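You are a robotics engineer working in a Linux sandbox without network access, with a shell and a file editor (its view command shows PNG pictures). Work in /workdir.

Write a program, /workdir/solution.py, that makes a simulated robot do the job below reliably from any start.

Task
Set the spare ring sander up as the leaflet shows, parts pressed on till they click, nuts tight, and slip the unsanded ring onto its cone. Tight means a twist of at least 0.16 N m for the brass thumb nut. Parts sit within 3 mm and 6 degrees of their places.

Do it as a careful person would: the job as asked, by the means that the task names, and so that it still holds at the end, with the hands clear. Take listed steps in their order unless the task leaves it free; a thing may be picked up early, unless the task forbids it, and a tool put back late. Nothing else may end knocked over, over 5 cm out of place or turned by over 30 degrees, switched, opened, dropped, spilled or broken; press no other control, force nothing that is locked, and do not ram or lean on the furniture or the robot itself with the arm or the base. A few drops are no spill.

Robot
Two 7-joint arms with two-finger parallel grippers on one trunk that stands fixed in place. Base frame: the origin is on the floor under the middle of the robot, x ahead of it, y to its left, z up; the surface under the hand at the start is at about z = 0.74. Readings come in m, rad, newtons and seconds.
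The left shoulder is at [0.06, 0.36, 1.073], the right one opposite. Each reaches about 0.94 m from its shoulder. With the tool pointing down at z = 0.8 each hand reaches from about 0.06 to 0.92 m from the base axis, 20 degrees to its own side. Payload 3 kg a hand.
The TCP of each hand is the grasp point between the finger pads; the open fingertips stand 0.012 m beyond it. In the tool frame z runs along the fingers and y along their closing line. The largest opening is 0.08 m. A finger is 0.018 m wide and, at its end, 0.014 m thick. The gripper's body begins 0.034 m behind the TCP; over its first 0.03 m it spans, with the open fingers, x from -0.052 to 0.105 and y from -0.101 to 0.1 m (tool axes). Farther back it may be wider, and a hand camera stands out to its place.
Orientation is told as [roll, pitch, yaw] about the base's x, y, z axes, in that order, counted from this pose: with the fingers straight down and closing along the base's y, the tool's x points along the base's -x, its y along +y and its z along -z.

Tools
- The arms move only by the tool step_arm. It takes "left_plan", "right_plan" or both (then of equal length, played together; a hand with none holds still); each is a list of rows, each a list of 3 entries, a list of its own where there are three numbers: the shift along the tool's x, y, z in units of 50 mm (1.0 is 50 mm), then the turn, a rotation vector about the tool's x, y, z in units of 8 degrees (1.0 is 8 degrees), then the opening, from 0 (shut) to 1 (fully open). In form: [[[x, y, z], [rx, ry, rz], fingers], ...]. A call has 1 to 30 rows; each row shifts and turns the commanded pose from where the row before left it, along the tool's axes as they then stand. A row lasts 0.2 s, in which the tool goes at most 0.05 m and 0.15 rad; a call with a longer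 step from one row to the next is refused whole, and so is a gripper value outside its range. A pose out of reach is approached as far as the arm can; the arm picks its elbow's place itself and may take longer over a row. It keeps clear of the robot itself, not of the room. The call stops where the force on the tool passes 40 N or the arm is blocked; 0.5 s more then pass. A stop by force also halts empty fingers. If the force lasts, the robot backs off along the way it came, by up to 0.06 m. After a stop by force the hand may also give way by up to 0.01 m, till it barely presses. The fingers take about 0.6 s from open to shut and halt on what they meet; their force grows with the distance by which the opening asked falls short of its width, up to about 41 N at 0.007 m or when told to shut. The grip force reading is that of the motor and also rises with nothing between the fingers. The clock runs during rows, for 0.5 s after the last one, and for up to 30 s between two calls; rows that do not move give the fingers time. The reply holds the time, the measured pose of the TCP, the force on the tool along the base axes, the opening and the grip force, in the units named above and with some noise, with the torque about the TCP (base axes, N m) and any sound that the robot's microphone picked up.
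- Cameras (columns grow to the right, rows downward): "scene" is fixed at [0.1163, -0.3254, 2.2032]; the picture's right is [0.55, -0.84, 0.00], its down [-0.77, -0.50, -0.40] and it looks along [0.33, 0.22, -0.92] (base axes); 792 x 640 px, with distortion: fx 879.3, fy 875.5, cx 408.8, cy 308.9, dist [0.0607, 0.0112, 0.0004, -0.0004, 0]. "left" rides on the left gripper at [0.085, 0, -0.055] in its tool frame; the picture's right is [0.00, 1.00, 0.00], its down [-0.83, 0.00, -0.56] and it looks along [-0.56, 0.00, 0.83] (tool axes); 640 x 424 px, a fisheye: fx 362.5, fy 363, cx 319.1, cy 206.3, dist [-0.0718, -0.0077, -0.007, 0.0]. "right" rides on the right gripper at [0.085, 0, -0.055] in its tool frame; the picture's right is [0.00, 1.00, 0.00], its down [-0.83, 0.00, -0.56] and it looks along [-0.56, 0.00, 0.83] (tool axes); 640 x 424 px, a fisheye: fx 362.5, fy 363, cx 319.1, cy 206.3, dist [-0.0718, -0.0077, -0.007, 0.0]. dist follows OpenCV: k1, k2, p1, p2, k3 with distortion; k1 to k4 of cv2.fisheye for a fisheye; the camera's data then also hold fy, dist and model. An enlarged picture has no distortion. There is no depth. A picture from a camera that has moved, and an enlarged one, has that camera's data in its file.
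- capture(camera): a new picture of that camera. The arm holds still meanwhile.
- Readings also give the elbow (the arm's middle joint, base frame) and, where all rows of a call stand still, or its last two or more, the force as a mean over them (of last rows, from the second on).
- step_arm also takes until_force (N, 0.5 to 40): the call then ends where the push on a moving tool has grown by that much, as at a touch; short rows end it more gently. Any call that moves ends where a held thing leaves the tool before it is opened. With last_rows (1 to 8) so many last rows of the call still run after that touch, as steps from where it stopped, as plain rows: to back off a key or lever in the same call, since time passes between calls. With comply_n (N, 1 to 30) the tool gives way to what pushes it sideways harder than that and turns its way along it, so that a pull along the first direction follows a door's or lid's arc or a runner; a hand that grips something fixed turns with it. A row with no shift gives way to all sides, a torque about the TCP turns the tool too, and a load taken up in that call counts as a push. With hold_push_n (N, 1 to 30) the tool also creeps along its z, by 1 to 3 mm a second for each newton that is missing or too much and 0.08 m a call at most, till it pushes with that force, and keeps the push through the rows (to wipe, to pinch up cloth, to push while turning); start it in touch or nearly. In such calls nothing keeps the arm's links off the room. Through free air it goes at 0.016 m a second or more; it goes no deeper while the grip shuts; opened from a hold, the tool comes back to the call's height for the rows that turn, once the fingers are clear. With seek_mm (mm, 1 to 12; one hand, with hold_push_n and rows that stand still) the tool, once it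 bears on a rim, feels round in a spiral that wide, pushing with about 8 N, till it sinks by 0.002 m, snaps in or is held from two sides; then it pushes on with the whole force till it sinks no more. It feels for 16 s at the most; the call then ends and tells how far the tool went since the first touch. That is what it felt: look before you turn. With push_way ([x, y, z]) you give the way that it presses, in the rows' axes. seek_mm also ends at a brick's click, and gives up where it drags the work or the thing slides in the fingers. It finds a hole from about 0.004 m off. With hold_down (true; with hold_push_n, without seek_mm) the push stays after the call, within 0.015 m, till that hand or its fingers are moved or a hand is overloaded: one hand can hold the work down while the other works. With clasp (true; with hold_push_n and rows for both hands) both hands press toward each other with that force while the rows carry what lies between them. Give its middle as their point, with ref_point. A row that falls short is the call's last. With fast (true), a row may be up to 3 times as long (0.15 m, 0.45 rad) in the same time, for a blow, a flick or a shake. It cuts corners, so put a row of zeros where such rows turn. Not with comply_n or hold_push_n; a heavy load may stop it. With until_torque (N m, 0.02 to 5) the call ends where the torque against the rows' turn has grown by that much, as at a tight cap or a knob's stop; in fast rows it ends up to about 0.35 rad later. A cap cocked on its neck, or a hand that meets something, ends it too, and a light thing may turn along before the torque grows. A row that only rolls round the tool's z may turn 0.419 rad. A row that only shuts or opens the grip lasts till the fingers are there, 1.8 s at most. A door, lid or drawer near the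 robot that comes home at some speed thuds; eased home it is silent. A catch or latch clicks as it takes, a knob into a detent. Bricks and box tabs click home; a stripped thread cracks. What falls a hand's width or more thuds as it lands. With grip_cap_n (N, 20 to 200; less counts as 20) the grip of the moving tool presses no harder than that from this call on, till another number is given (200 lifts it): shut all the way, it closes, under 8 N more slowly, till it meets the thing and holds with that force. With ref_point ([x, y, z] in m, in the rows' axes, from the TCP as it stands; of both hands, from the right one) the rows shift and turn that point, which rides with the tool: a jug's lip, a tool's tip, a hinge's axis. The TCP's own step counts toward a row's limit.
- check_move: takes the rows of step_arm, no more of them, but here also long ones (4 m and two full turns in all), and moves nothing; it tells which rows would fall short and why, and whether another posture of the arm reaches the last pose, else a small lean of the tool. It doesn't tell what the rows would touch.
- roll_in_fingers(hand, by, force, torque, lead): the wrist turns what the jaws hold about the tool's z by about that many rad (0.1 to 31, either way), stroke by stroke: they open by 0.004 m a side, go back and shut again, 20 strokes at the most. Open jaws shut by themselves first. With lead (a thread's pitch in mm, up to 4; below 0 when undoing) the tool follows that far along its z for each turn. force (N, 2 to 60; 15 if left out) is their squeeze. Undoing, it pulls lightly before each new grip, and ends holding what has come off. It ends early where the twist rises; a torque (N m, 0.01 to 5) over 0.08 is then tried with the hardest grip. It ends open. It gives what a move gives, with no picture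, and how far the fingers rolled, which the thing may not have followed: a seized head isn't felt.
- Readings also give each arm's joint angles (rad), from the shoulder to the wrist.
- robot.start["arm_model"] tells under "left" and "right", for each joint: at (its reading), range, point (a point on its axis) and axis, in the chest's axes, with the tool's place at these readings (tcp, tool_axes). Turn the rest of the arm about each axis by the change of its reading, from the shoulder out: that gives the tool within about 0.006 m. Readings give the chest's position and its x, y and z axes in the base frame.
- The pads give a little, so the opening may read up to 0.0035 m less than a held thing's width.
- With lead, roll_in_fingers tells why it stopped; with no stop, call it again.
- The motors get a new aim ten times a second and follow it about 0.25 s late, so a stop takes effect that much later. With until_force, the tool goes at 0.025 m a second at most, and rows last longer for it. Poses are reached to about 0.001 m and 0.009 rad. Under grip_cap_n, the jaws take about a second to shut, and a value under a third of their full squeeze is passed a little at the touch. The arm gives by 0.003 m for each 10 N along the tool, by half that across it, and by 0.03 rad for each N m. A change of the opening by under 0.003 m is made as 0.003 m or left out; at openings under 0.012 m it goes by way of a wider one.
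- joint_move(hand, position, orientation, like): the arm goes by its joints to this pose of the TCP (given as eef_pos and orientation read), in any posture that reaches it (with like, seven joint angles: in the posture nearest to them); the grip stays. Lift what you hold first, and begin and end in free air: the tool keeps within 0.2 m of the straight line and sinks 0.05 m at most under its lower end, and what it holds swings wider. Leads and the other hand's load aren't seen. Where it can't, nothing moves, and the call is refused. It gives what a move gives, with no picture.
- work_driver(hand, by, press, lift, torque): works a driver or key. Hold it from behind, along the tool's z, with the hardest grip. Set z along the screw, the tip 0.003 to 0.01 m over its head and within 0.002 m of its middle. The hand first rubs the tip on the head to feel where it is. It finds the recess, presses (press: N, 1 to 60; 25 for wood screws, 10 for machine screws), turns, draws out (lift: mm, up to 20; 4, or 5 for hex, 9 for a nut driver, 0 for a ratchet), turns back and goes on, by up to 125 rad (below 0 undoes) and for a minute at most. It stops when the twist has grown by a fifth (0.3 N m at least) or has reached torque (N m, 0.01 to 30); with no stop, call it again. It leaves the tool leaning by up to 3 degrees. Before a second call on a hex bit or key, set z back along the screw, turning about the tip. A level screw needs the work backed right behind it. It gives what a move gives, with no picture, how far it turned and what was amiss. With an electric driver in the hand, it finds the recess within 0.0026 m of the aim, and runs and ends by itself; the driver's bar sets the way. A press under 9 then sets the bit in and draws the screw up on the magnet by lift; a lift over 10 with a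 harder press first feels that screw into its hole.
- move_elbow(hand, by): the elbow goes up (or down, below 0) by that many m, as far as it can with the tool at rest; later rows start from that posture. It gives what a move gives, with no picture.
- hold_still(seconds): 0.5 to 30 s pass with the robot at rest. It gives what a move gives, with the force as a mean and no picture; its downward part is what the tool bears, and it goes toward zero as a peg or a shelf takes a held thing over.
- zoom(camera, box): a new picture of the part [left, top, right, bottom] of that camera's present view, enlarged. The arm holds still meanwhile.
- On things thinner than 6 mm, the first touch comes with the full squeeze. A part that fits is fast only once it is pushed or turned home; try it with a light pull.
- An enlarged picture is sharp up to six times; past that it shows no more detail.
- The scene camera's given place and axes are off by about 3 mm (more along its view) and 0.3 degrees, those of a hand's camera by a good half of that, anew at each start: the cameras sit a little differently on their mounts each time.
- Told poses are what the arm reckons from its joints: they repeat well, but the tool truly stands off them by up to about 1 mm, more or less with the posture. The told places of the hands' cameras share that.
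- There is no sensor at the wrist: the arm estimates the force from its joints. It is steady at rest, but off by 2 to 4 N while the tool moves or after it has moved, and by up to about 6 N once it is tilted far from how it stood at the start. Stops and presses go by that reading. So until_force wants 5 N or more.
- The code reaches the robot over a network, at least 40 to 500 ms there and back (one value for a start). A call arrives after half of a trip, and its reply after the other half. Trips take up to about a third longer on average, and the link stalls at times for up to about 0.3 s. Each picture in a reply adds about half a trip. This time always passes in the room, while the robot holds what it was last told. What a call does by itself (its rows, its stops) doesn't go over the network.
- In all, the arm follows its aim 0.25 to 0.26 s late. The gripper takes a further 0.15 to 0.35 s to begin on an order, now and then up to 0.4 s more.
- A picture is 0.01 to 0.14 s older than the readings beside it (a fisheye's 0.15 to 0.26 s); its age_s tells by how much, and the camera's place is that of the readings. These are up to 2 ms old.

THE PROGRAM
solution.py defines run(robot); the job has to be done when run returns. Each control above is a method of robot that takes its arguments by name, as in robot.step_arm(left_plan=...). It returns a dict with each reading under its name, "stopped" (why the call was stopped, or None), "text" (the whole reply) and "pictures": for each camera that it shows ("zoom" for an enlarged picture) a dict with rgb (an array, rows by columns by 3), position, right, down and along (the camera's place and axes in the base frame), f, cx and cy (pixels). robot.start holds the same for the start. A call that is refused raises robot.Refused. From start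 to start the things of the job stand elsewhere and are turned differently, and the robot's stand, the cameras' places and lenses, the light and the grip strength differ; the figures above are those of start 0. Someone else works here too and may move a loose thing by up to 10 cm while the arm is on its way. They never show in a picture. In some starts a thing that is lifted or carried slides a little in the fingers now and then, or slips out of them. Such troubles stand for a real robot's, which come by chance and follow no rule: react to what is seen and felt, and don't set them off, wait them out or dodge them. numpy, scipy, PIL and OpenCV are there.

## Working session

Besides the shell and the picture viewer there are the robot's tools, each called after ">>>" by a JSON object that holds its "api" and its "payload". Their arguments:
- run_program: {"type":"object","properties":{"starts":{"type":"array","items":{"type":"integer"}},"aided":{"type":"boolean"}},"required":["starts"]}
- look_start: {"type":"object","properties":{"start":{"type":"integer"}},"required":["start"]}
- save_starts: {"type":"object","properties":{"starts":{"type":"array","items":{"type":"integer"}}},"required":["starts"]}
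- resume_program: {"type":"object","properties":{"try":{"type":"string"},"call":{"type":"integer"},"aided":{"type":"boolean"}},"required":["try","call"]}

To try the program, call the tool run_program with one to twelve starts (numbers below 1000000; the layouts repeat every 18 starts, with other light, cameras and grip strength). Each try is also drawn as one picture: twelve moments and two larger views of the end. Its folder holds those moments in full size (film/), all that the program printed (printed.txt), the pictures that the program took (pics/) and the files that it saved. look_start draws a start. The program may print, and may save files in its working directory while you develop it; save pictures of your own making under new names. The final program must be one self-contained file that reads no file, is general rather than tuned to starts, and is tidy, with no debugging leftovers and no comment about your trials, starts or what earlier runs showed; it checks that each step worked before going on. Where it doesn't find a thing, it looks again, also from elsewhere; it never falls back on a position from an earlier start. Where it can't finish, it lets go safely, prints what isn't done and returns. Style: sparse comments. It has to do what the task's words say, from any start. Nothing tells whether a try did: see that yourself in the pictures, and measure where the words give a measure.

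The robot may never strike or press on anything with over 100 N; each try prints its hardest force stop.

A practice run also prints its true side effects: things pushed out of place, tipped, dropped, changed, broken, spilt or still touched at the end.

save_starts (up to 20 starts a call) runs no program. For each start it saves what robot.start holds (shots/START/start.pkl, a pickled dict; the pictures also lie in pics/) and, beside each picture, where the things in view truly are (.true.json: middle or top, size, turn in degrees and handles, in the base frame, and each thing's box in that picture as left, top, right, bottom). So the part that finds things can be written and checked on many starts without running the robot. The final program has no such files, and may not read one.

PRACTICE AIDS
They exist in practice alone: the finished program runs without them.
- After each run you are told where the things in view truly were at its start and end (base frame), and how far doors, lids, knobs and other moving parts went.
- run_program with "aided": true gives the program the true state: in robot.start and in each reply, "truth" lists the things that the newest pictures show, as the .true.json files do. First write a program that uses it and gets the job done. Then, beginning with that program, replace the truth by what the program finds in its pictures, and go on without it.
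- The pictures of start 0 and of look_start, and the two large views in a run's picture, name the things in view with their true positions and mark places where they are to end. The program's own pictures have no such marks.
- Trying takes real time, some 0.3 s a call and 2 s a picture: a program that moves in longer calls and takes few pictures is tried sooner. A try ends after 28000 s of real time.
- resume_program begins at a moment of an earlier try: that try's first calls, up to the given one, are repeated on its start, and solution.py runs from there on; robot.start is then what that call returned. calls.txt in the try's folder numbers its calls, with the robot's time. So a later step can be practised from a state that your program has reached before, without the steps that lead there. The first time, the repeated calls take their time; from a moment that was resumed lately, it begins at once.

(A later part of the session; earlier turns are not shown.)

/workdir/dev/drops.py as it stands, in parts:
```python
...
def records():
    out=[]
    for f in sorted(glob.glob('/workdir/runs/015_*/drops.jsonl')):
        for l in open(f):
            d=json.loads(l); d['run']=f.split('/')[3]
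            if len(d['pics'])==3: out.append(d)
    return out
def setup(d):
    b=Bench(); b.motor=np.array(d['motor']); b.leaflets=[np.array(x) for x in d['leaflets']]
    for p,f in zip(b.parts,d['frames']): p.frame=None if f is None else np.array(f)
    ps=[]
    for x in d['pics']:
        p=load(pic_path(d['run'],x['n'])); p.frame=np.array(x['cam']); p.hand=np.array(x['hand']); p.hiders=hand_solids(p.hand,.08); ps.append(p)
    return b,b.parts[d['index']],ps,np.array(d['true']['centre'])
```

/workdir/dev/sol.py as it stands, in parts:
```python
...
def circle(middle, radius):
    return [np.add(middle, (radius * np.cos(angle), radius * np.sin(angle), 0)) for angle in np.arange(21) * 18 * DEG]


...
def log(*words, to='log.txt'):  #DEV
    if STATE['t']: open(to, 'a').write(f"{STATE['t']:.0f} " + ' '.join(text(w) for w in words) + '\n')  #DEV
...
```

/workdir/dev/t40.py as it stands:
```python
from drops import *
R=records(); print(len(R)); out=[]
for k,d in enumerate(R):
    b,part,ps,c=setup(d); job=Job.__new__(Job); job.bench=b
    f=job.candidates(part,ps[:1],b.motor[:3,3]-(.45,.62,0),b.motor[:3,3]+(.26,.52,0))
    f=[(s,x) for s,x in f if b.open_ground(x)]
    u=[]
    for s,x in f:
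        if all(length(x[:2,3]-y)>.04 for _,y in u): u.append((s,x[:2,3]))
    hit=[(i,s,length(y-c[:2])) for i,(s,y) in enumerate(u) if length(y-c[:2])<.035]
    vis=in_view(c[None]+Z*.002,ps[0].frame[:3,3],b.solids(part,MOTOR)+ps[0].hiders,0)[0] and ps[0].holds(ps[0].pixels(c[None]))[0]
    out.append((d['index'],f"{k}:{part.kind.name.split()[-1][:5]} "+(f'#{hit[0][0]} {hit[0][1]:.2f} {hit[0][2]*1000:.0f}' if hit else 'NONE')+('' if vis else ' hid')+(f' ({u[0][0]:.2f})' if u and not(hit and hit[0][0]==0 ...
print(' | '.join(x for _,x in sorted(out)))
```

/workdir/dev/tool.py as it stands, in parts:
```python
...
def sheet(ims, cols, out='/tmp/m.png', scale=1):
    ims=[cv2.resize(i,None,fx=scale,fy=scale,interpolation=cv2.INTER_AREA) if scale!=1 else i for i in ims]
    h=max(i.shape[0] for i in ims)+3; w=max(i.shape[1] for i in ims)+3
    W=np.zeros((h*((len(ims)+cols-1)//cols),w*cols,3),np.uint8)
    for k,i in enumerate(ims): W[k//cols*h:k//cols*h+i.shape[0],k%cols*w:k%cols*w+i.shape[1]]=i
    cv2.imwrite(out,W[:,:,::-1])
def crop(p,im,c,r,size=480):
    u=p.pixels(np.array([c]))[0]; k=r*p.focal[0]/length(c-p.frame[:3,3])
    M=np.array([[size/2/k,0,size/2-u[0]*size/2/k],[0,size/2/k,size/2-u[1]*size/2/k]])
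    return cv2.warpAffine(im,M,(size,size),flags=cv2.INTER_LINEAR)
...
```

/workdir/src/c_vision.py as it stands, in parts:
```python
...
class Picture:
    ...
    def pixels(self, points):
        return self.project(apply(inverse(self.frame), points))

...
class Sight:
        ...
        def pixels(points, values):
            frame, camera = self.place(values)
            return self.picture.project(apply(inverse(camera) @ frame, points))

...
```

```bash
cd /workdir; cat src/f_job.py
```

```text
# ---------------------------------------------------------------- the job

# Places to look at more closely, in the motor's frame.
STATIONS = [(0.1, 0.15), (0.1, 0.4), (-0.1, 0.4), (-0.3, 0.25), (-0.3, -0.05), (-0.3, -0.35), (-0.05, -0.5),
            (-0.05, -0.22), (0.16, -0.05), (-0.08, 0.15)]
# Shares of a thing's edges that a picture has to show.
FAINT, FAIR, CLEAR = 0.4, 0.55, 0.66


class Job:
    def __init__(self, robot):
        self.robot, self.bench = robot, Bench()
        self.arms = [Arm(robot, 'right'), Arm(robot, 'left')]  # the one at work comes first
        self.overview, self.sites = [], []

    def park(self, arm):
        arm.move(self.bench.route(arm, pose((0.33, 0.56 * arm.side, 1.12), DOWN)))

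    def go(self, arm, goal):
        if arm is not self.arms[0]:
            self.park(self.arms[0])
            self.arms.reverse()
        arm.move(self.bench.route(arm, goal), rest=1)

    def view(self, points, arms=None, **options):
        """Brings a camera to where it sees the points well; gives its arm."""
        views = [(*self.bench.viewpoint(arm, points, **options), arm) for arm in arms or self.arms]
        _, hand, arm = min(views, key=lambda each: each[0] + (each[2] is not self.arms[0]))
        if hand is None:
            raise NoWay('there is no place to see it from')
        arm.gap = arm.gap if arm.load else FULL_GAP
        self.go(arm, hand)
        return arm

    # ------------------------------------------------------------ finding

    def survey(self):
        bench, (right, left) = self.bench, self.arms
        for x in (0.58, 0.5, 0.66):
            for arm, y in ((left, 0.36), (left, 0), (right, -0.36)):
                self.go(arm, pose((x, y, 1.22), leaning(0, 25 * DEG)) @ pose(-CAMERA[:3, 3]))
                if arm.eye is CAMERA:
                    arm.calibrate()
                self.overview.append(arm.capture())
            if self.find_motor():
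                break
        else:
            raise Trouble('the sander was not found')
        self.find_leaflet()
        site = self.site(self.arms[0] if bench.motor[1, 3] < 0.03 else left, TOP, None)
        bench.place_motor(pose(np.r_[site[:2, 3], bench.level], site[:3, :3]))

    def find_motor(self):
        views = [(picture, picture.likeness(GREEN), picture.uncovered([])) for picture in self.overview]
        places = spot(views, np.array((0.065, 0.085)), (0.45, -0.5, 0.85), (0.95, 0.5, 0.85), [0], 5 * MM)
        for (_, place, _), yaw in itertools.product(places[:2], (0, 10, -10, 22, -22, 35, -35)):
            frame = pose((*place[:2], self.bench.level), turn(Z * yaw * DEG))
            frame, _ = locate(self.overview, MOTOR, frame, (15, 15, 1, 0, 0, 4), step=4 * MM)
            frame, share = locate(self.overview, MOTOR, frame, (4, 4, 1, 0, 0, 1.5), step=3 * MM)
            if share > 0.45:
                self.bench.place_motor(frame)
                return True
        return False

    def find_leaflet(self):
        bench = self.bench
        solids, middle = bench.solids(fixed=MOTOR), bench.motor[:3, 3]
        views = [(picture, picture.likeness(WHITE), picture.uncovered(solids)) for picture in self.overview]
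        for _, place, yaw in spot(views, np.array((0.012, 0.21)), middle + (0.03, -0.7, 0), middle + (0.2, 0.2, 0),
                                  np.arange(-12, 13, 3) * DEG)[:1]:
            frame = pose(place - 12 * MM * X, turn(Z * yaw))
            for sigma in ((6, 40, 0, 0, 0, 2), (3, 8, 0, 0, 0, 1)):
                frame, _ = locate(self.overview, LEAFLET_RIM, frame, sigma, hiders=solids, step=8 * MM)
            bench.leaflets.append(frame)

    def site(self, arm, shapes, axes):
        """The motor's frame as this arm finds it from those shapes, with its hand turned much as in `axes`."""
        bench = self.bench
        for known, known_axes, frame in self.sites:
            if known == (arm, shapes) and length(turn_of(known_axes.T @ axes)) < 35 * DEG:
                return frame
        points = apply(bench.motor, skin([shape for shape in shapes if shape is not HUBS], 6 * MM))
        rest = [shape for shape in MOTOR if shape not in shapes]
        pictures, eye = [], None
        for _ in range(2):
            try:
                self.view(points, [arm], axes=axes, unlike=eye)
            except NoWay:
                self.view(points, [arm], unlike=eye)
            pictures.append(arm.zoom(points, 12 * MM))
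            eye = pictures[-1].frame[:3, 3]
        frame, share = locate(pictures, shapes, bench.motor, (2.5, 2.5, 1.5, 0, 0, 0.3),
                              hiders=bench.solids(fixed=rest), step=MM)
        frame = frame if share > FAINT else bench.motor
        if axes is not None:
            self.sites.append(((arm, shapes), axes, frame))
        return frame

    def candidates(self, part, pictures, low, high):
        """Frames in which the part may lie between two corners, as (score, frame), best first."""
        kind, level = part.kind, self.bench.level
        solids = self.bench.solids(part, MOTOR)
        views = [(picture, picture.likeness(kind.colour), picture.uncovered(solids)) for picture in pictures]
        found = []
        for rest in kind.rests:
            points = apply(kind.standing(rest, 0 * Z), kind.points)
            height = level + 0.7 * points[:, 2].max()
            found += [(score, kind.standing(turn(Z * yaw) @ rest, np.r_[place[:2], level])) for score, place, yaw in spot(
                views, np.abs(points[:, :2]).max(0), (*low[:2], height), (*high[:2], height), np.arange(0, 180, 15) * DEG)]
        return sorted(found, key=lambda each: -each[0])

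    def identify(self, part, place, arms=None):
        """Looks closely for the part round a place; gives the share of its edges seen and its frame."""
        kind, bench = part.kind, self.bench
        size = length(kind.points, axis=1).max()
        around = patch(place, bench.level + 0.015, max(size, 0.02))
        arm = self.view(around, arms, but=part, span=max(0.2, 0.08 + size))
        found = self.candidates(part, [arm.capture()], place - 0.04, place + 0.04)
        log('local', [(score, frame[:2, 3] / MM) for score, frame in found[:3]])  #DEV
        if not found:
            return 0, None
        starts = [frame for _, frame in found if apart(frame, found[0][1])[0] < 0.015 + size / 2]
        if kind in (TAPER, CONE, NUT):
            starts += [pose(frame[:3, 3], turn(Z * np.pi) @ frame[:3, :3]) for frame in starts if abs(frame[2, 2]) < 0.9]
        picture = arm.zoom(apply(starts[0], kind.points), 15 * MM)
        fits = [locate([picture], kind.shapes, frame, (2 + size / MM / 8,) * 2 + (0.5, 0, 0, 8), hiders=bench.solids(part))
                for frame in starts]
        frame, share = max(fits, key=lambda each: each[1])
        share *= bench.open_ground(frame)
        return share, label_upright(picture, frame) if kind is CAPACITOR else frame

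    def sightings(self, part, arms):
        """Looks round the bench, from the part's last place outward; yields (share, frame) for each likely spot."""
        bench, tried = self.bench, []
        stations = [bench.motor @ (*station, 0, 1) for station in STATIONS]
        if part.hint is not None:
            stations = [part.hint, *sorted(stations, key=lambda each: length(each[:2] - part.hint[:2]))]
        for station in [None] * bool(self.overview) + stations:
            if station is not None:
                points = patch(station, bench.level + 0.01, 0.06)
                with suppress(NoWay):
                    self.overview.append(self.view(points, arms, but=part, span=0.3).capture())
            found = self.candidates(part, self.overview, bench.motor[:3, 3] - (0.45, 0.62, 0), bench.motor[:3, 3] + (0.26, 0.52, 0))
            log('spots', station, [(score, frame[:2, 3] / MM) for score, frame in found[:3]])  #DEV
            for score, frame in found:
                if score > 0.25 and bench.open_ground(frame) and all(length(frame[:2, 3] - each) > 0.04 for each in tried):
                    tried.append(frame[:2, 3])
                    with suppress(NoWay):
                        yield self.identify(part, frame[:3, 3], arms)

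    def find(self, part, arms=None):
        log('== find', part.kind.name)  #DEV
        best = FAINT + 0.05, None
        if part.hint is not None:
            self.overview = []
        for sighting in self.sightings(part, arms):
            best = max(best, sighting, key=lambda each: each[0])
            if best[0] > CLEAR:
                break
        part.share, part.frame = best
        if part.frame is None:
            self.overview = []
            raise Trouble(f'the {part.kind.name} was not found')

    def lose(self, part, why):
        part.hint, part.frame, part.placed = part.frame[:3, 3], None, False
        raise Trouble(why)

    # ------------------------------------------------------------ handling

    def take(self, part, move):
        """Grips and lifts the part; gives False if it lies too differently for this move."""
        arm, kind = move.arm, part.kind
        arm.gap = move.width + SPARE
        self.go(arm, move.source[-1])
        picture = arm.zoom(part.points(), 10 * MM)
        frame, share = locate([picture], kind.shapes, part.frame, (3, 3, 0.5, 0, 0, 3), hiders=self.bench.solids(part))
        if share < min(FAIR, part.share - 0.15):
            self.lose(part, 'it is not where it was')
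        frame = label_upright(picture, frame) if kind is CAPACITOR else frame
        shift, angle = apart(frame, part.frame)
        grip, above, hover = frame @ inverse(part.frame) @ move.source
        part.frame = frame
        if shift > 5 * MM or angle > 6 * DEG:
            return False
        arm.move([above], 0.03, rest=1)
        trouble = 'the fingers met something' if arm.approach(grip, 10, 3 * MM) > 1.5 * MM else None
        if not trouble:
            arm.set_gap(0, grip_cap_n=kind.squeeze)
            log('gripped', arm.opening / MM, 'for', move.width / MM)  #DEV
            if -3.5 * MM < arm.opening - move.width < 1.5 * MM:
                arm.load, arm.width, arm.grip, part.frame = part, move.width, move.grip, None
            else:
                trouble = 'the fingers did not close on it'
                arm.set_gap(move.width + SPARE)
        arm.move([above, hover], 0.02)
        if trouble:
            raise Trouble(trouble)
        return True

    def check_grip(self, arm):
        """Measures how the load sits in the fingers."""
        kind, frame = arm.load.kind, arm.pose @ inverse(arm.grip)
        picture = arm.zoom(apply(frame, kind.points))
        picture.hiders.pop()
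        best = FAINT, frame
        for wide in (1, 3):
            if best[0] < CLEAR:
                found, share = locate([picture], kind.shapes, frame, (1.5 * wide, 0.3, 1.5 * wide, 1, 3 * wide, 1),
                                      picture.hand @ pose(Z * 6 * MM), self.bench.solids(), MM)
                best = max(best, (share - 0.03 * (wide - 1), found), key=lambda each: each[0])
        arm.grip = inverse(best[1]) @ picture.hand

    def let_go(self, arm, move):
        part, arm.load = arm.load, None
        part.frame = arm.pose @ inverse(arm.grip)
        arm.set_gap(arm.width + SPARE)
        arm.move(shifted(arm.aim, (move.target[1:] - move.target[0])[:, :3, 3]), 0.02, rest=1)

    def set_down(self, arm, move):
        part = arm.load
        self.go(arm, move.target[-1])
        self.check_grip(arm)
        arm.move([shifted(move.frame @ arm.grip, Z * 10 * MM)], 0.03, rest=1)
        arm.approach(shifted(move.frame @ arm.grip, -Z * 0.7 * MM), 6)
        self.let_go(arm, move)
        part.frame = part.kind.lying(part.frame, self.bench.level)

    def put_away(self, arm):
        """Lays down whatever the hand holds; long parts go back into the rack."""
        part, kind, bench = arm.load, arm.load.kind, self.bench
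        self.check_grip(arm)
        if kind in (TAPER, CONE):
            put = Choices(bench, arm, part, bench.motor @ part.seat.pocket @ kind.twins, held=True)
            if move := pair_up(put, put):
                self.set_down(arm, move)
                part.frame = move.frame
                return
        spots = bench.free_spots(part, [arm.pose[:3, 3]])
        for lift, rest, place in itertools.product((0, 3 * MM, 7 * MM), kind.rests, spots):
            frames, costs = kind.set_down(rest, place + Z * lift)
            put = Choices(bench, arm, part, frames, extra=costs[:, None], held=True)
            if move := pair_up(put, put):
                self.set_down(arm, move)
                return
        raise Trouble('there is no place to lay it down')

    def insert(self, arm, move, site):
        part, seat, clicks = arm.load, arm.load.seat, arm.clicks
        frame, way = site @ inverse(self.bench.motor) @ move.frame, site[:3, :3] @ seat.way
        ready, enough = way * (seat.depth + 14 * MM), seat.detent + 2.5 * MM

        def short():
            return (arm.pose - frame @ arm.grip)[:3, 3] @ way

        self.go(arm, shifted(frame @ arm.grip, ready + site[:3, :3] @ seat.aside))
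        for _ in range(3):
            self.check_grip(arm)
            home = frame @ arm.grip
            arm.move(shifted(home, np.array([ready, way * (seat.depth + 4 * MM)])), 0.01, rest=1)
            entered = arm.approach(shifted(home, way * max(seat.depth - 5 * MM, -MM)), 8, MM) < 2.5 * MM
            for attempt in range(3):
                if (entered or attempt) and short() > 0 and arm.clicks == clicks:
                    arm.approach(shifted(arm.aim, -way * (short() + 1.5 * MM)), 10, 2.5 * MM)
                if short() < enough or attempt == 2:
                    break
                arm.feel(-way)
                log('felt', short() / MM, (arm.pose - home)[:3, 3] / MM)  #DEV
            self.check_grip(arm)
            if short() < enough or arm.clicks > clicks:
                break
            arm.move([shifted(arm.aim, ready - way * short())], 4 * MM, rest=1)
        else:
            self.sites = []
            raise Trouble('it does not go on')
        log('in', short() / MM, 'clicks', arm.clicks - clicks)  #DEV
        if seat.detent and arm.clicks == clicks and part.kind is not CONE:
            arm.push(-way, 23, seat.detent + 4 * MM)
        part.site, part.presses, part.placed, part.fast = site, 0, True, arm.clicks > clicks
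        self.let_go(arm, move)

    def carry(self, part):
        move = plan(self.bench, self.arms, part)
        if not move:
            return self.rake(part)
        arm = move.arm
        log('== carry', part.kind.name, arm.name, describe(move.source[0]), '>', describe(move.target[0]), move.seated, move.cost)  #DEV
        site = move.seated and self.site(arm, part.seat.site, move.target[0, :3, :3])
        if self.take(part, move):
            self.insert(arm, move, site) if move.seated else self.set_down(arm, move)

    def rake(self, part):
        """Draws a part that no hand can get at into the open, with the steel taper."""
        bench = self.bench
        taper = next(each for each in bench.parts if each.kind is TAPER)
        move = not (taper.placed or taper is part) and rake_grip(bench, self.arms, taper, part)
        if not move:
            raise Trouble('the hand cannot get at it')
        arm = move.arm
        log('== rake', part.kind.name, arm.name, describe(move.source[0]))  #DEV
        if not self.take(taper, move):
            return
        for _ in range(6):
            self.check_grip(arm)
            gain, stroke = rake_stroke(bench, arm, arm.grip, part)
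            if not gain:
                break
            shift, above, start, end = stroke
            log('stroke', describe(start), (part.frame - bench.motor)[:2, 3] / MM, shift[:2] / MM)  #DEV
            self.go(arm, above)
            if arm.approach(start, 5, 4 * MM) < 3 * MM:
                arm.follow([end], 4 * MM, rest=1, until_force=8)
            part.hint, part.frame = part.frame[:3, 3] + shift, None
            back = shifted(arm.aim, -unit(shift) * 6 * MM)
            arm.move([back, shifted(back, (above - start)[:3, 3])], 0.01, rest=1)
            self.find(part, [arm])
            if plan(bench, self.arms, part):
                break
        self.put_away(arm)

    # ------------------------------------------------------------ making fast

    def proud(self, part):
        """How far the part stands out of its seat."""
        arm, seat, best = self.arms[0], part.seat, (FAINT, None)
        for look in range(3):
            if best[0] > FAIR:
                break
            if look:
                arm = self.view(part.points(), but=part, unlike=(arm.pose @ CAMERA)[:3, 3])
            frame, share = locate([arm.zoom(part.points())], part.kind.shapes, part.frame, (0.7, 0.7, 2.5, 1, 1, 1),
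                                  part.frame, self.bench.solids(part), MM)
            best = max(best, (share, frame), key=lambda each: each[0])
        if best[1] is None:
            self.lose(part, 'it is not on its seat')
        part.frame = best[1]
        return (inverse(part.site) @ part.frame - seat.frame)[:3, 3] @ seat.way

    def press(self, part):
        """Presses on the part's back with the fingers until it clicks or, if it has no click, stops."""
        seat, bench = part.seat, self.bench
        way, gap = bench.motor[:3, :3] @ seat.way, seat.fork * MM
        back = part.frame[:3, 3] + way * part.kind.points[:, 2].max()
        corners = np.array([(x, 7 * MM * (part.kind in (TAPER, CONE)), z) for x in (-9 * MM, 9 * MM) for z in (-2 * MM, 12 * MM)])
        hands = []
        for lean in sorted(itertools.product((0, 7, -7, 15, -15, 28, -28), repeat=2), key=length):
            for yaw in range(0, 360, 90):
                axes = bench.motor[:3, :3] @ turn(np.r_[lean, 0] * DEG) @ leaning(yaw * DEG, 0)
                ahead = corners @ axes.T @ -way
                if abs(axes[:, 1] @ way) < 0.08:
                    hands.append(pose(back - axes @ corners[ahead > ahead.max() - MM].mean(0), axes))
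        arm, (touch, ready) = bench.stance(self.arms, hands, gap, part, -way * 12 * MM)
        log('== press', arm.name, describe(touch))  #DEV
        arm.gap, clicks = gap, arm.clicks
        self.go(arm, ready)
        arm.move([shifted(touch, way * 4 * MM)], 0.01)
        arm.approach(shifted(touch, -way * 5 * MM), 6 if seat.detent else 9, MM)
        if seat.detent and arm.clicks == clicks:
            off = (part.site @ seat.frame)[:3, 3] - back
            arm.push(-way, 35, seat.detent + 12 * MM, (off - way * (off @ way)) * (part.kind in (TAPER, CONE)))
        part.presses, part.fast = part.presses + 1, part.fast or arm.clicks > clicks
        arm.move([ready, shifted(ready, Z * 0.04)], 0.01, rest=1)

    def tighten(self, part):
        """Runs the nut down its stud until it is tight."""
        bench = self.bench
        middle = np.r_[part.frame[:2, 3], bench.level + 222 * MM]
        for lean, arm in itertools.product(range(0, 14, 2), self.arms):
            out = unit((middle - arm.shoulder) * (1, 1, 0))
            hand = pose(middle, turn(np.cross(out, Z) * lean * DEG) @ leaning(np.arctan2(out[1], out[0]) - arm.side * 45 * DEG, 0))
            if posture(arm.side, shifted(hand, Z * 0.025))[2] > 0.25:
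                break
        else:
            raise Trouble('the hand cannot get at it')
        log('== tighten', arm.name, lean)  #DEV
        arm.gap = 24 * MM + SPARE
        self.go(arm, shifted(hand, Z * 0.025))
        for _ in range(5):
            arm.approach(hand, 8, 4 * MM)
            stopped = arm.read(self.robot.roll_in_fingers(hand=arm.name, by=16, torque=0.3, lead=1))
            arm.aim = arm.pose
            log('rolled', stopped, (arm.pose - hand)[:3, 3] / MM)  #DEV
            arm.set_gap(24 * MM + SPARE)
            if stopped:
                part.fast = 'torque' in stopped
                break
        arm.move([shifted(arm.aim, Z * 0.025)], 0.01, rest=1)
        part.frame[2, 3] = bench.level + 214 * MM

    def secure(self, part):
        """Checks the part on its seat and makes it fast; gives whether it is done."""
        seat, proud = part.seat, self.proud(part)
        log('proud', proud / MM, 'fast', part.fast)  #DEV
        if part.kind is NUT and 'tighten' in SKIP: return True  #DEV
        if part.kind is NUT:
            if part.fast and proud < -4 * MM:
                return True
            self.tighten(part)
        elif part.fast and proud < 4 * MM:
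            return True
        elif proud < 2.5 * MM + part.presses * 0.5 * MM and (not seat.detent or part.presses > 2 and proud < MM):
            return True
        elif seat.fork is None or (part.kind is CAPACITOR and part.presses > 1 and proud > 2 * MM):
            part.placed = False
        else:
            self.press(part)
        return False

    def mount(self, part):
        for _ in range(20):
            try:
                if self.arms[0].load:
                    self.put_away(self.arms[0])
                for lost in sorted(self.bench.parts, key=lambda each: each.kind is not PAN):
                    if lost.frame is None:
                        self.find(lost)
                if not part.placed:
                    self.carry(part)
                if part.placed and self.secure(part):
                    part.done, part.frame = True, self.bench.motor @ part.seat.frame
                    return
            except Trouble as trouble:
                log('TROUBLE', part.kind.name, trouble); dump(self)  #DEV
                if hopeless(part, trouble): break  #DEV
                print(f'{part.kind.name}: {trouble}')
            except Exception:  #DEV
                log('CRASH', traceback.format_exc()); print('CRASH')  #DEV
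                if hopeless(part, ''): break  #DEV
        if not KEEP_ON:  #DEV
            raise Trouble(f'the {part.kind.name} could not be fitted')

    def finish(self):
        for arm in self.arms:
            if arm.load:
                self.put_away(arm)
            self.park(arm)


def run(robot):
    job = Job(robot)
    try:
        job.survey()
        for part in job.bench.parts:
            if skipped(part): continue  #DEV
            job.mount(part)
    except (Trouble, robot.Refused) as trouble:
        print('Stopped:', trouble)
    try:
        job.finish()
    except (Trouble, robot.Refused) as trouble:
        print('Could not clear the hands:', trouble)
    left = [part.kind.name for part in job.bench.parts if not part.done]
    print('Not done: ' + ', '.join(left) if left else 'The sander is set up and the ring is on its cone.')
```

```bash
cd /workdir/dev; cat build.py ed.py mock.py t11.py t44.py x2.py; cat t42.py drops.py
```

```text
"""build.py [final] [NAME=value ...] -> solution.py"""
import glob, sys, re
s=''.join(open(f).read() for f in sorted(glob.glob('/workdir/src/?_*.py')))
if 'final' in sys.argv:
    out=[]; lines=s.split('\n')
    for k,l in enumerate(lines):
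        if l.endswith('#DEV'): continue
        if k and lines[k-1].endswith(':  #DEV') and lines[k-1].lstrip().startswith('if not KEEP_ON'): l=l[4:]
        out.append(l)
    s='\n'.join(out).rstrip('\n')+'\n'
else:
    s+=''.join(a+'\n' for a in sys.argv[1:] if '=' in a)
compile(s,'solution.py','exec'); open('/workdir/solution.py','w').write(s); print(len(s.split('\n')),'lines')
def sub(f,a,b):
    f='/workdir/src/'+f; s=open(f).read(); assert s.count(a)==1,(f,a,s.count(a)); open(f,'w').write(s.replace(a,b))
def between(f,a,b,new):
    f='/workdir/src/'+f; s=open(f).read(); assert s.count(a)==1,(a,s.count(a)); i=s.index(a); j=s.index(b,i+len(a)) if b else len(s); open(f,'w').write(s[:i]+new+s[j:])
"""kinematic smoke test: no physics, no pictures"""
from t11 import *
import sol
class Mock:
    class Refused(Exception): pass
    def __init__(s,n):
        s.p={'left':pose((.63,.25,1.08),DOWN),'right':pose((.56,-.24,1.12),DOWN)}; s.op={'left':.08,'right':.08}; s.t=0; s.calls=0; s.pics=0; s.rolls=0
        s.lens=json.load(open('/workdir/start0/pics/000_left.json'))
        s.start=s.reply(); s.start['pictures']={k:s.pic(k) for k in s.p}
    def pic(s,k):
        c=s.p[k]@CAMERA; return dict(s.lens,rgb=np.full((424,640,3),90,np.uint8),position=c[:3,3],right=c[:3,0],down=c[:3,1],along=c[:3,2])
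    def reply(s,stopped=None,text=''):
        r=dict(time_s=s.t,stopped=stopped,text=text); s.calls+=1
        for k,p in s.p.items():
            r.update({k+'_eef_pos':p[:3,3].copy(),k+'_orientation':Rotation.from_matrix(p[:3,:3]@DOWN).as_euler('xyz'),k+'_opening':s.op[k],k+'_ft_force':[0.,0,0],k+'_joint angles':[0.]*7,k+'_elbow':np.zeros(3)})
        return r
    def step_arm(s,left_plan=None,right_plan=None,**o):
        k,rows=('left',left_plan) if left_plan else ('right',right_plan); json.dumps([rows,o]); assert 0<len(rows)<=30
        for d,w,g in rows:
            assert length(d)<=1 and length(w)*8*DEG<=.15 and 0<=g<=1
            s.p[k]=s.p[k]@pose(np.array(d)*.05,turn(np.array(w)*8*DEG)); s.t+=.2
            if g*.08>s.op[k] or not s.held(k): s.op[k]=g*.08 if g or 'grip_cap_n' not in o else s.op[k]-SPARE
        s.t+=.7
        return s.reply(text='heard: snap' if sys._getframe(2).f_code.co_name=='push' and RANDOM.random()<.1 else '')
    def held(s,k): return any(a.name==k and a.load for a in s.job.arms)
    def capture(s,camera): s.pics+=1; return dict(text='',pictures={camera:s.pic(camera)})
    def zoom(s,camera,box): s.pics+=1; json.dumps(box); return dict(text='',pictures={'zoom':s.pic(camera)})
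    def roll_in_fingers(s,hand,**o): s.rolls+=1; s.t+=55; return s.reply('the twist rose to the torque' if s.rolls%3==0 else None)
def go(n):
    os.chdir('/tmp'); 
    for f in ('log.txt','calls.log'): open(f,'w')
    w=world(n); r=Mock(n); job=r.job=Job(r); t0=time.time()
    def loc(p,sh,f,sig,*a,**k):
        if sh is NUT.shapes and abs(f[2,3]-.954)<1e-4: f=shifted(f,-Z*.002)
        return f,.8
    sol.locate=loc; Arm.calibrate=lambda s:None
    def fm(): job.bench.place_motor(w.motor); job.bench.leaflets=list(w.leaflets); return True
    job.find_motor=fm
    def cands(part,*a):
        f=w.parts[job.bench.parts.index(part)].frame
        return [(.8,f if part.hint is None else pose(part.hint,f[:3,:3]))]
    job.candidates=cands
    job.survey()
    for p in job.bench.parts: job.mount(p)
    job.finish(); print(n,'done',[int(p.done) for p in job.bench.parts],'sim',round(r.t),'calls',r.calls,'pics',r.pics,'cpu',round(time.time()-t0))
if __name__=='__main__':
    for n in sys.argv[1:]: go(int(n))
from tool import *
import sol
NAMES={'black capacitor':CAPACITOR,'capacitor cover':COVER,'brass thumb nut':NUT,'blue dust pan':PAN}
class FA(Arm):
    def __init__(s,side): s.side=side; s.name='LR'[side<0]; s.aim=pose((.33,.56*side,1.12),DOWN); s.load=None; s.gap=s.opening=.08; s.shoulder=SHOULDER*(1,side,1)
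    pose=property(lambda s:s.aim,lambda s,v:setattr(s,'aim',v))
def alltruth(n):
    out=[]
    for cam in ('scene','left','right'):
        for t in json.load(open(f'/workdir/shots/{n}/pics/000_{cam}.true.json'))['things']:
            if not any(t['name']==o['name'] and length(np.subtract(t['centre'],o['centre']))<.005 for o in out): out.append(t)
    if n==2: out.append(dict(name='black capacitor',centre=[.879,.148,.753],yaw=YAW2))
    if n==17: out.append(dict(name='brass thumb nut',centre=[.804,.103,.748],yaw=0))
    return out
YAW2=175.4
LEAF={0:(.11,-.3),1:(.11,-.26),2:(.115,-.25),3:(.085,-.33),4:(.087,-.363),5:(.085,-.26),6:(.1,-.37),7:(.1,-.37),8:(.11,-.28),9:(.066,-.374),10:(.09,-.25),11:(.07,-.33),12:(.1,-.35),13:(.09,-.33),14:(.085,-.376),15:(.09,-.27),16:(.1,-.33),17:(.08,-.38)}
def world(n):
    b=Bench(); b.motor=Fof(n); b.leaflets=[b.motor@pose((*LEAF[n],0))]; ts=alltruth(n)
    for p in b.parts:
        if p.seat.pocket is not None: p.frame=b.motor@p.seat.pocket
        else:
            t=next((t for t in ts if NAMES.get(t['name']) is p.kind),None)
            if t is None: continue
            ts.remove(t); R=turn(Z*(t['yaw']+90)*DEG)
            if p.kind is CAPACITOR: R=turn(Z*(t['yaw']-90)*DEG)@turn(Y*np.pi/2)
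            p.frame=pose(t['centre'],R)
    return b
def desc(h):
    lean=swing(-Z,h[:3,2]); yaw=turn_of(turn(-lean)@h[:3,:3]@DOWN)[2]
    t=h[:3,:3].T@lean
    return f'{yaw/DEG:.0f}/{t[1]/DEG:.0f}'+(f'/{t[0]/DEG:.0f}' if abs(t[0])>.02 else '')
def rake(b,arms,p,noise=0):
    taper=b.parts[10]; m=rake_grip(b,arms,taper,p)
    if not m: raise Trouble('no rake')
    a=m.arm; s=f' RAKE {a.name}{desc(m.source[0])}'; home=taper.frame
    a.gap=a.opening=m.width+SPARE; b.route(a,m.source[-1]); a.pose=m.source[-1]; a.load=taper; a.grip=m.grip; a.width=a.opening=m.width; taper.frame=None
    for k in range(6):
        g,st=rake_stroke(b,a,a.grip,p)
        if not g: s+=' stuck'; break
        st=(*st[1:],st[0]); b.route(a,st[0]); a.pose=shifted(st[2],(st[0]-st[1])[:3,3])
        p.frame=pose(p.frame[:3,3]+st[3]+noise*RANDOM.normal(size=3)*(.006,.006,0),turn(Z*noise*RANDOM.normal()*.3)@p.frame[:3,:3])
        s+=f' {desc(st[1])}s{np.arccos(-(st[1]@inverse(a.grip))[2,2])/DEG:.0f}c{b.clearance(a,np.array(st[:3]),.023,b.solids(p)).min()*1000:.0f}@{np.round((p.frame-b.motor)[:2,3]*1000)}'
        pts=p.frame[:3,3]+np.vstack(circle((0,0,0),.06)); c,h=b.viewpoint(a,pts,but=p,span=.3); b.route(a,h); a.pose=h; s+=f'v{c:.1f}'
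        if plan(b,arms,p): break
    put=Choices(b,a,taper,home@TAPER.twins,held=True); m=pair_up(put,put); b.route(a,m.target[-1]); a.pose=m.target[-1]; a.load=None; taper.frame=home
    return s
if __name__=='__main__':
  for n in map(int,sys.argv[1:]):
    b=world(n); arms=[FA(1),FA(-1)]; out=[]; T0=time.time()
    for p in b.parts:
        if p.frame is None: out.append(p.kind.name+' unknown'); p.frame=b.motor@p.seat.frame; continue
        if os.environ.get('LOOSE') and p.seat.pocket is not None: p.frame=b.motor@p.seat.frame; continue
        s=p.kind.name.split()[-1]+':'; t0=time.time()
        try:
            for k in range(6):
                m=plan(b,arms,p)
                if not m: s+=rake(b,arms,p,float(os.environ.get('NOISE',0))); continue
                a=m.arm; arms.sort(key=lambda x:x is not a)
                s+=f' {a.name}{desc(m.source[0])}>{desc(m.target[0])}'+('' if m.seated else f'@{(m.frame-b.motor)[:2,3]*100}'.replace(' ',''))+f'({m.cost:.1f})'
                a.gap=a.opening=m.width+SPARE; b.route(a,m.source[-1]); a.pose=m.source[-1]; a.load=p; a.grip=m.grip; a.opening=m.width; p.frame=None
                b.route(a,shifted(m.target[0],p.seat.way*(p.seat.depth+.014)+p.seat.aside) if m.seated else m.target[-1])
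                a.load=None; a.pose=m.target[-1]; p.frame=m.frame if m.seated else p.kind.lying(m.frame,.74)
                if m.seated: break
            else: s+=' ENDLESS'
        except Trouble as e:
            s+=f' TROUBLE {e}'; p.frame=b.motor@p.seat.frame
            for a in arms: a.load=None; a.pose=pose((.33,.56*a.side,1.12),DOWN)
            b.parts[10].frame=b.motor@b.parts[10].seat.pocket
        if p.kind is NUT: p.frame=shifted(p.frame,-Z*.006)
        out.append(s+(f' [{time.time()-t0:.0f}s]' if time.time()-t0>4 else ''))
    print(n,f'{time.time()-T0:.0f}s',' | '.join(out),flush=True)
from drops import *
import t11
from t11 import FA,desc
from multiprocessing import Pool
R=records(); F=pickle.load(open('/tmp/rec.pkl','rb'))
def scene(k):
    d=R[k]; b=Bench(); b.motor=np.array(d['motor']); b.leaflets=[np.array(x) for x in d['leaflets']]; i=d['index']
    for j,p in enumerate(b.parts):
        p.placed=j<i; p.frame=b.motor@p.seat.frame if j<i else None if p.seat.pocket is None else b.motor@p.seat.pocket
    p=b.parts[i]; p.frame=F[k][0].copy(); return b,p
def one(k):
    b,p=scene(k); arms=[FA(1),FA(-1)]; t0=time.time()
    s=f"{k}:{p.kind.name.split()[-1][:5]} {' '.join('%d'%x for x in (p.frame-b.motor)[:3,3]*1000)} t{R[k]['true']['tilt']}:"; ok=0
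    try:
        for _ in range(7):
            m=plan(b,arms,p)
            if not m:
                if R[k]['index']>=10: raise Trouble('no grip')
                s+=' rake'+str(t11.rake(b,arms,p,0).count('@')); continue
            a=m.arm; arms.sort(key=lambda x:x is not a); s+=' carry'
            a.gap=a.opening=m.width+SPARE; b.route(a,m.source[-1]); a.pose=m.source[-1]; a.load=p; a.grip=m.grip; a.opening=m.width; p.frame=None
            b.route(a,shifted(m.target[0],p.seat.way*(p.seat.depth+.014)+p.seat.aside) if m.seated else m.target[-1])
            a.load=None; a.pose=m.target[-1]; p.frame=m.frame if m.seated else p.kind.lying(m.frame,b.level)
            if m.seated: ok=1; break
        else: s+=' ENDLESS'
    except Trouble as e: s+=f' TROUBLE {e}'
    return ok,R[k]['index'],s+(f' [{time.time()-t0:.0f}s]' if time.time()-t0>20 else '')
if __name__=='__main__':
    sel=[int(a) for a in sys.argv[1:]] or [k for k in range(len(R)) if k not in (31,73)]
    with Pool(2) as p: out=p.map(one,sel,1)
    print(sum(o[0] for o in out),len(out))
    print(' | '.join(o[2] for o in sorted(out) if not o[0] or not o[2].endswith(': carry')))

import json
def truth_of(kind, near):
    ts=[t for t in STATE['truth'] if t['name']==NAMES[kind]]
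    return min(ts,key=lambda t:length(np.subtract(t['centre'][:2],near[:2]))) if ts else None
def drop(job, part, rng, pace):
    bench=job.bench
    move=plan(bench,job.arms,part)
    for _ in range(2):
        if not move:
            job.rake(part); move=plan(bench,job.arms,part)
    if not move: log('NOPLAN',part.kind.name); return
    arm=move.arm
    log('== carry', part.kind.name, arm.name, describe(move.source[0]), '>', describe(move.target[0]), move.seated, move.cost)
    if not job.take(part,move): 
        move=plan(bench,job.arms,part); arm=move.arm
        if not job.take(part,move): return
    seat=part.seat
    goal=shifted(move.target[0],seat.way*(seat.depth+.014)+seat.aside) if move.seated else move.target[-1]
    poses=bench.route(arm,goal); rows=[]; aims=[arm.aim]
    for there in [*poses,None,None]:
        there=aims[-1] if there is None else there
        shift,angle=apart(aims[-1],there)
        for left in range(int(max(shift/pace,angle/.147))+1,0,-1):
            step=inverse(aims[-1])@there; step=np.r_[np.round(step[:3,3]/left,4),np.round(turn_of(step)/left,3)]
            rows.append([(step[:3]/.05).tolist(),(step[3:]/(8*DEG)).tolist(),0]); aims.append(aims[-1]@nudge(step))
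    k=0 if rng.random()<.15 else rng.integers(0,max(1,len(rows)-2)); rows=rows[:k+4]
    if k==0: rows=[[[0,0,0],[0,0,0],0] for _ in range(4)]
    for r in rows[k:]: r[2]=min(1,(arm.width+.012)/.08)
    grip=arm.grip; arm.load=None
    for first in range(0,len(rows),30): arm.read(job.robot.step_arm(**{arm.name+'_plan':rows[first:first+30]}))
    arm.aim=arm.pose; arm.gap=.08; arm.follow([],rest=8); hand=arm.pose
    at=aims[min(k+1,len(aims)-1)]@inverse(grip)
    others=[p.frame for p in bench.parts]
    rec=dict(name=part.kind.name,index=bench.parts.index(part),pace=pace,k=int(k),rows=len(aims),at=at.tolist(),hand=hand.tolist(),motor=bench.motor.tolist(),leaflets=[l.tolist() for l in bench.leaflets],frames=[None if f is None else f.tolist() for f in others],pics=[])
    def keep(p): rec['pics'].append(dict(n=p.number,cam=p.frame.tolist(),hand=p.hand.tolist())); return p
    arm=job.view(patch(hand[:3,3],bench.level+.01,.06),[arm],but=part,span=.33); keep(arm.capture())
    known=[p.frame[:3,3] for p in bench.parts if p.kind is part.kind and p.frame is not None]
    ts=[t for t in STATE['truth'] if t['name']==NAMES[part.kind] and all(length(np.subtract(t['centre'],c))>.012 for c in known)]
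    if not ts:
        STATE['truth']=job.robot.capture(camera='scene').get('truth',[]); STATE['pic']+=1; log(STATE['pic'],'picture',to='calls.log')
        ts=[t for t in STATE['truth'] if t['name']==NAMES[part.kind] and all(length(np.subtract(t['centre'],c))>.012 for c in known)]
    t=ts[0] if ts else None; rec['true']=t
    log('DROP',part.kind.name,'pace',pace,k,len(aims),'from',(at-bench.motor)[:3,3]/MM,'to',t and (np.array(t['centre'])-bench.motor[:3,3])/MM)
    if t and t['centre'][2]>.7:
        c=np.array(t['centre']); size=length(part.kind.points,axis=1).max(); eye=None; c2=c+rng.normal(size=3)*(.004,.004,0)
        with suppress(NoWay):
            for _ in range(2):
                pts=patch(c2,bench.level+.015,max(size,.02))
                arm=job.view(pts,but=part,span=max(.2,.08+size),unlike=eye)
                eye=keep(arm.zoom(patch(c2,bench.level+.015,size),25*MM)).frame[:3,3]
        part.frame=pose(c,turn(Z*(t['yaw']+90)*DEG)@part.kind.rests[0])
    open('drops.jsonl','a').write(json.dumps(rec)+'\n')
def run(robot):
    job=Job(robot); job.survey(); bench=job.bench
    rng=np.random.default_rng(int(abs(robot.start['left_eef_pos'][0])*1e6)+int(robot.start['pictures']['left']['rgb'].sum()))
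    for lost in sorted(bench.parts,key=lambda each: each.kind is not PAN):
        if lost.frame is None:
            with suppress(Trouble): job.find(lost)
    order=[9,0,1,2,3]+list(range(4,9))+[10,11,12,13]; mount_taper=rng.random()<.6
    for i in [0,1,2,3]:
        part=bench.parts[i]
        try:
            for _ in range(2):
                if part.frame is None: job.find(part)
                if not plan(bench,job.arms,part): job.rake(part)
        except Trouble as e: log('TROUBLE',part.kind.name,e); dump(job)
        except Exception: log('CRASH',traceback.format_exc())
        if job.arms[0].load: job.put_away(job.arms[0])
    for i in order:
        part=bench.parts[i]
        try:
            if job.arms[0].load: job.put_away(job.arms[0])
            if part.frame is None: continue
            if i==9 or i==10 and mount_taper:
                job.carry(part)
                if part.placed: part.frame=bench.motor@part.seat.frame
            elif i in (1,3) and rng.random()<.5: continue
            else: drop(job,part,rng,rng.choice([.048,.02]))
        except Trouble as e: log('TROUBLE',part.kind.name,e); dump(job)
        except Exception: log('CRASH',traceback.format_exc())
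    job.finish()
from drops import *
from multiprocessing import Pool
R=records()
def one(k):
    d=R[k]; b,part,ps,c=setup(d); t0=time.time(); rng=np.random.default_rng(k); kind=part.kind
    if NEG:
        kind=[x for x in NAMES if x is not kind][k%11]
    s,f=recognise(ps[1:],kind,np.r_[c[:2]+rng.normal(size=2)*.007,b.level],b.solids(part,MOTOR))
    tl=np.arccos(np.clip(f[2,2],-1,1))/DEG; T=d['true']['tilt']
    dt=abs(tl-T) if kind.reverse is None else min(abs(tl-T),abs(180-tl-T))
    if NEG: return d['index'],f"{k}:{kind.name.split()[-1][:5]} on {part.kind.name.split()[-1][:5]} {s:.2f}",f,s
    return d['index'],f"{k}:{part.kind.name.split()[-1][:5]} {s:.2f} {length(f[:3,3]-c)*1000:.0f}"+(f' TILT {T}/{tl:.0f}' if dt>4 else '')+(f' {time.time()-t0:.0f}s' if time.time()-t0>15 else ''),f,s
NEG=os.environ.get('NEG')
sel=[int(a) for a in sys.argv[1:]] or range(len(R))
with Pool(2) as p: out=p.map(one,sel)
print(' | '.join(x[1] for x in sorted(out,key=lambda x:x[0] if not NEG else -x[3])))
if not NEG:
    old=pickle.load(open('/tmp/rec.pkl','rb')) if os.path.exists('/tmp/rec.pkl') else {}
    old.update({k:(o[2],o[3]) for k,o in zip(sel,out)}); pickle.dump(old,open('/tmp/rec.pkl','wb'))
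from show import *
def records():
    out=[]
    for f in sorted(glob.glob('/workdir/runs/015_*/drops.jsonl')):
        for l in open(f):
            d=json.loads(l); d['run']=f.split('/')[3]
            if len(d['pics'])==3: out.append(d)
    return out
def setup(d):
    b=Bench(); b.motor=np.array(d['motor']); b.leaflets=[np.array(x) for x in d['leaflets']]
    for p,f in zip(b.parts,d['frames']): p.frame=None if f is None else np.array(f)
    ps=[]
    for x in d['pics']:
        p=load(pic_path(d['run'],x['n'])); p.frame=np.array(x['cam']); p.hand=np.array(x['hand']); p.hiders=hand_solids(p.hand,.08); ps.append(p)
    return b,b.parts[d['index']],ps,np.array(d['true']['centre'])
```

```bash
cd /workdir/dev; export OMP_NUM_THREADS=1 OPENBLAS_NUM_THREADS=1; cat tool.py show.py t40.py | head -90; python - <<'E'
from drops import *
R=records()
print([(k,d['true']['tilt'],d['run'][-4:],d['pics'][0]['n']) for k,d in enumerate(R) if d['name']=='emery drum'])
E
```

```text
import sys, json, glob, os, time, pickle
import numpy as np, cv2
np.set_printoptions(precision=2, suppress=True, linewidth=170)
def build(parts='abcdefghz'):
    return ''.join(open(f).read() for f in sorted(glob.glob('/workdir/src/?_*.py')) if os.path.basename(f)[0] in parts)
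open('/workdir/dev/sol.py','w').write(build())
sys.path.insert(0,'/workdir/dev')
from sol import *
def load(path, eye=None):
    if '*' in path: path=sorted(glob.glob(path))[0][:-4]
    d=json.load(open(path+'.json')); d['rgb']=cv2.imread(path+'.png')[:,:,::-1].copy()
    p=Picture(d); p.name=path.split('/')[-1]
    if eye is not None: p.frame=p.told@nudge(np.array(eye))
    return p
def draw(p, solids, im=None, col=(0,255,0), step=0.0008, hide=True):
    im=np.clip(p.rgb,0,255).astype(np.uint8).copy() if im is None else im
    for sh,T in solids:
        pts,_=Sight(p,sh,None,[s for s in solids if s[0] is not sh] if hide else [],step).edges(T,p.frame)
        for u in p.pixels(apply(T,pts)): im[int(round(u[1])),int(round(u[0]))]=col
    return im
def sheet(ims, cols, out='/tmp/m.png', scale=1):
    ims=[cv2.resize(i,None,fx=scale,fy=scale,interpolation=cv2.INTER_AREA) if scale!=1 else i for i in ims]
    h=max(i.shape[0] for i in ims)+3; w=max(i.shape[1] for i in ims)+3
    W=np.zeros((h*((len(ims)+cols-1)//cols),w*cols,3),np.uint8)
    for k,i in enumerate(ims): W[k//cols*h:k//cols*h+i.shape[0],k%cols*w:k%cols*w+i.shape[1]]=i
    cv2.imwrite(out,W[:,:,::-1])
def crop(p,im,c,r,size=480):
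    u=p.pixels(np.array([c]))[0]; k=r*p.focal[0]/length(c-p.frame[:3,3])
    M=np.array([[size/2/k,0,size/2-u[0]*size/2/k],[0,size/2/k,size/2-u[1]*size/2/k]])
    return cv2.warpAffine(im,M,(size,size),flags=cv2.INTER_LINEAR)
EYE4=[0.0005,-0.0023,0.0007,0.0047,-0.0014,-0.0005]
def p4(n): return load(f'/workdir/runs/004_start0/pics/{n:03d}_zoom', EYE4 if n<56 else None)
def refine(make, dims, dsig, groups, iters=8, slacks=(0.6,0.4,0.3,0.2,0.15,0.12,0.1,0.1), step=1e-3):
    """groups: list of dict(sigma, sights=lambda dims->[Sight]); shared dims"""
    dims=np.array(dims,float); d0=dims.copy(); dsig=np.array(dsig,float); nd=len(dims)
    for g in groups:
        g['sigma']=np.array(g['sigma'],float)
        if 'x' not in g: g['x'],g['q']=fit(g['sights'](dims),g['sigma'])
    for it in range(iters):
        sl=slacks[min(it,len(slacks)-1)]*MM
        n=nd+sum(len(g['x']) for g in groups); H=np.zeros((n,n)); b=np.zeros(n); o=nd; res=[]
        for g in groups:
            m=len(g['x']); idx=np.r_[np.arange(nd),o+np.arange(m)]
            pert=[g['sights'](dims+1e-4*np.eye(nd)[k]) if dsig[k]>0 else None for k in range(nd)]
            for j,s in enumerate(g['sights'](dims)):
                J,off,st,px=s.measure(g['x'],g['sigma']*0.01)
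                if len(J)==0: continue
                fr,cam=s.place(g['x']); eye=(inverse(fr)@cam)[:3,3]
                def E(shapes):
                    f=[sh.edges(eye,s.step) for sh in shapes if sh.seen]
                    return [np.vstack(e) for e in zip(*f)]
                P,Tn=E(s.shapes); pr=lambda P: s.picture.project(apply(inverse(cam)@fr,P))
                at=pr(P[s.keep]); al=unit(pr((P+1e-4*Tn)[s.keep])-at); ac=al[:,::-1]*(1,-1)
                Jd=np.zeros((len(J),nd))
                for k in range(nd):
                    if pert[k] is None: continue
                    P2=E(pert[k][j].shapes)[0]
                    if len(P2)==len(P): Jd[:,k]=np.clip(((pr(P2[s.keep])-at)*ac).sum(1)*px/1e-4,-0.004,0.004)
                sk=np.maximum(sl,px)[:,None]
                tr=st/(1+(off/sk)**2)**2; pick=tr.argmax(1); r=off[np.arange(len(J)),pick]; w=tr.max(1)/(0.3*MM)**2
                A=np.c_[Jd,J]; H[np.ix_(idx,idx)]+=A.T*w@A; b[idx]+=A.T@(w*r); res.append((st*(np.abs(off)<np.maximum(0.2*MM,1.2*px)[:,None])).max(1))
            o+=m
        sg=np.maximum(np.r_[dsig,np.concatenate([g['sigma'] for g in groups])],1e-9); cur=np.r_[dims-d0,np.concatenate([g['x'] for g in groups])]
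        d=np.linalg.solve(H+np.diag(sg**-2.),b-cur/sg**2); dims=dims+d[:nd]; o=nd
        for g in groups: g['x']=g['x']+d[o:o+len(g['x'])]; o+=len(g['x'])
    print('dims',np.round(dims,2).tolist(),'met',np.concatenate(res).mean().round(3))
    return dims
def solid_groups(make, items, sigma, hiders=()):
    gs=[]
    for ps,T in items:
        def sights(d,ps=ps,T=T):
            ab=pose(T[:3,3]); rest=inverse(ab)@T
            return [Sight(p,make(d),(lambda x,p=p:(ab@nudge(x)@rest,p.frame)),hiders,1e-3) for p in ps]
        gs.append(dict(sigma=np.array(sigma)*np.repeat([MM,DEG],3),sights=sights,ps=ps))
    return gs
def show_groups(gs,dims,size=400,k=1.1,r=None,c=None):
    ims=[]
    for g in gs:
        for s in g['sights'](dims):
            T,cam=s.place(g['x']); p=s.picture; old=p.frame; p.frame=cam
            im=np.clip(p.rgb,0,255).astype(np.uint8).copy(); s.step=0.0006
            for u in p.pixels(apply(T,s.edges(T,cam)[0])): im[int(round(u[1])),int(round(u[0]))]=(0,255,0)
            ims.append(im if size is None else crop(p,im,T[:3,3] if c is None else apply(T,np.array([c]))[0],r or s.shapes[0].size*k,size)); p.frame=old
    return ims
def survey(n):
    d=f'/workdir/runs/010_start{n}/pics/'
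    return [load(f[:-4]) for s in ('left','right') for f in sorted(glob.glob(d+f'*_{s}.png'))[1:3]]
def truths(n):
    return json.load(open(f'/workdir/shots/{n%18}/pics/000_scene.true.json'))['things']
FS=[(.737,.05),(.737,-.25),(.787,.1),(.787,-.05),(.787,-.05),(.737,0),(.787,.05),(.737,.05),(.787,.05),(.737,.05),(.787,0),(.787,.1),(.787,0),(.737,-.05),(.737,0),(.737,0),(.737,-.05),(.737,-.05)]
[(4, 90, 'rt10', 214), (14, 90, 'rt11', 166), (24, 90, 'rt13', 117), (32, 90, 'rt14', 190), (38, 42, 'rt15', 164), (49, 0, 'art2', 315), (60, 126, 'rt20', 213), (70, 0, 'rt28', 203), (74, 90, 'art4', 120), (87, 90, 'art9', 172)]
```

```bash
cd /workdir/dev; export OMP_NUM_THREADS=1 OPENBLAS_NUM_THREADS=1; cat t40.py; rm -f /tmp/m.png; python - <<'E'
from drops import *
R=records(); ims=[]
for k in (49,70,38,60):
    b,part,ps,c=setup(R[k]); p=ps[0]
    im=np.clip(p.rgb,0,255).astype(np.uint8); ims.append(crop(p,im,c,.06,300)); ims.append(crop(ps[1],ps[1].rgb.astype(np.uint8),c,.045,300))
    light = np.log(cv2.GaussianBlur(p.rgb, (0, 0), 0.8) + 6)
    tints = np.dstack([light.mean(2), light[..., 0] - light[..., 1], light[..., 2] - light[..., 1]])
    warmth = tints[..., 1] - tints[..., 2]
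    low, high = np.percentile(warmth, (65, 95))
    wood = np.median(tints[(warmth >= low) & (warmth <= high)], axis=0)
    pts=np.array(circle(c+Z*.01,.016)); u=p.pixels(pts).round().astype(int)
    print(k,np.median(tints[u[:,1],u[:,0]]-wood,0))
sheet(ims,4)
E
```

```text
from drops import *
R=records(); print(len(R)); out=[]
for k,d in enumerate(R):
    b,part,ps,c=setup(d); job=Job.__new__(Job); job.bench=b
    f=job.candidates(part,ps[:1],b.motor[:3,3]-(.45,.62,0),b.motor[:3,3]+(.26,.52,0))
    f=[(s,x) for s,x in f if b.open_ground(x)]
    u=[]
    for s,x in f:
        if all(length(x[:2,3]-y)>.04 for _,y in u): u.append((s,x[:2,3]))
    hit=[(i,s,length(y-c[:2])) for i,(s,y) in enumerate(u) if length(y-c[:2])<.035]
    vis=in_view(c[None]+Z*.002,ps[0].frame[:3,3],b.solids(part,MOTOR)+ps[0].hiders,0)[0] and ps[0].holds(ps[0].pixels(c[None]))[0]
    out.append((d['index'],f"{k}:{part.kind.name.split()[-1][:5]} "+(f'#{hit[0][0]} {hit[0][1]:.2f} {hit[0][2]*1000:.0f}' if hit else 'NONE')+('' if vis else ' hid')+(f' ({u[0][0]:.2f})' if u and not(hit and hit[0][0]==0) else '')))
print(' | '.join(x for _,x in sorted(out)))
49 [ 0.62 -0.09 -0.07]
70 [ 0.85 -0.12 -0.05]
38 [ 0.57 -0.05 -0.12]
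60 [0.28 0.29 0.12]
```

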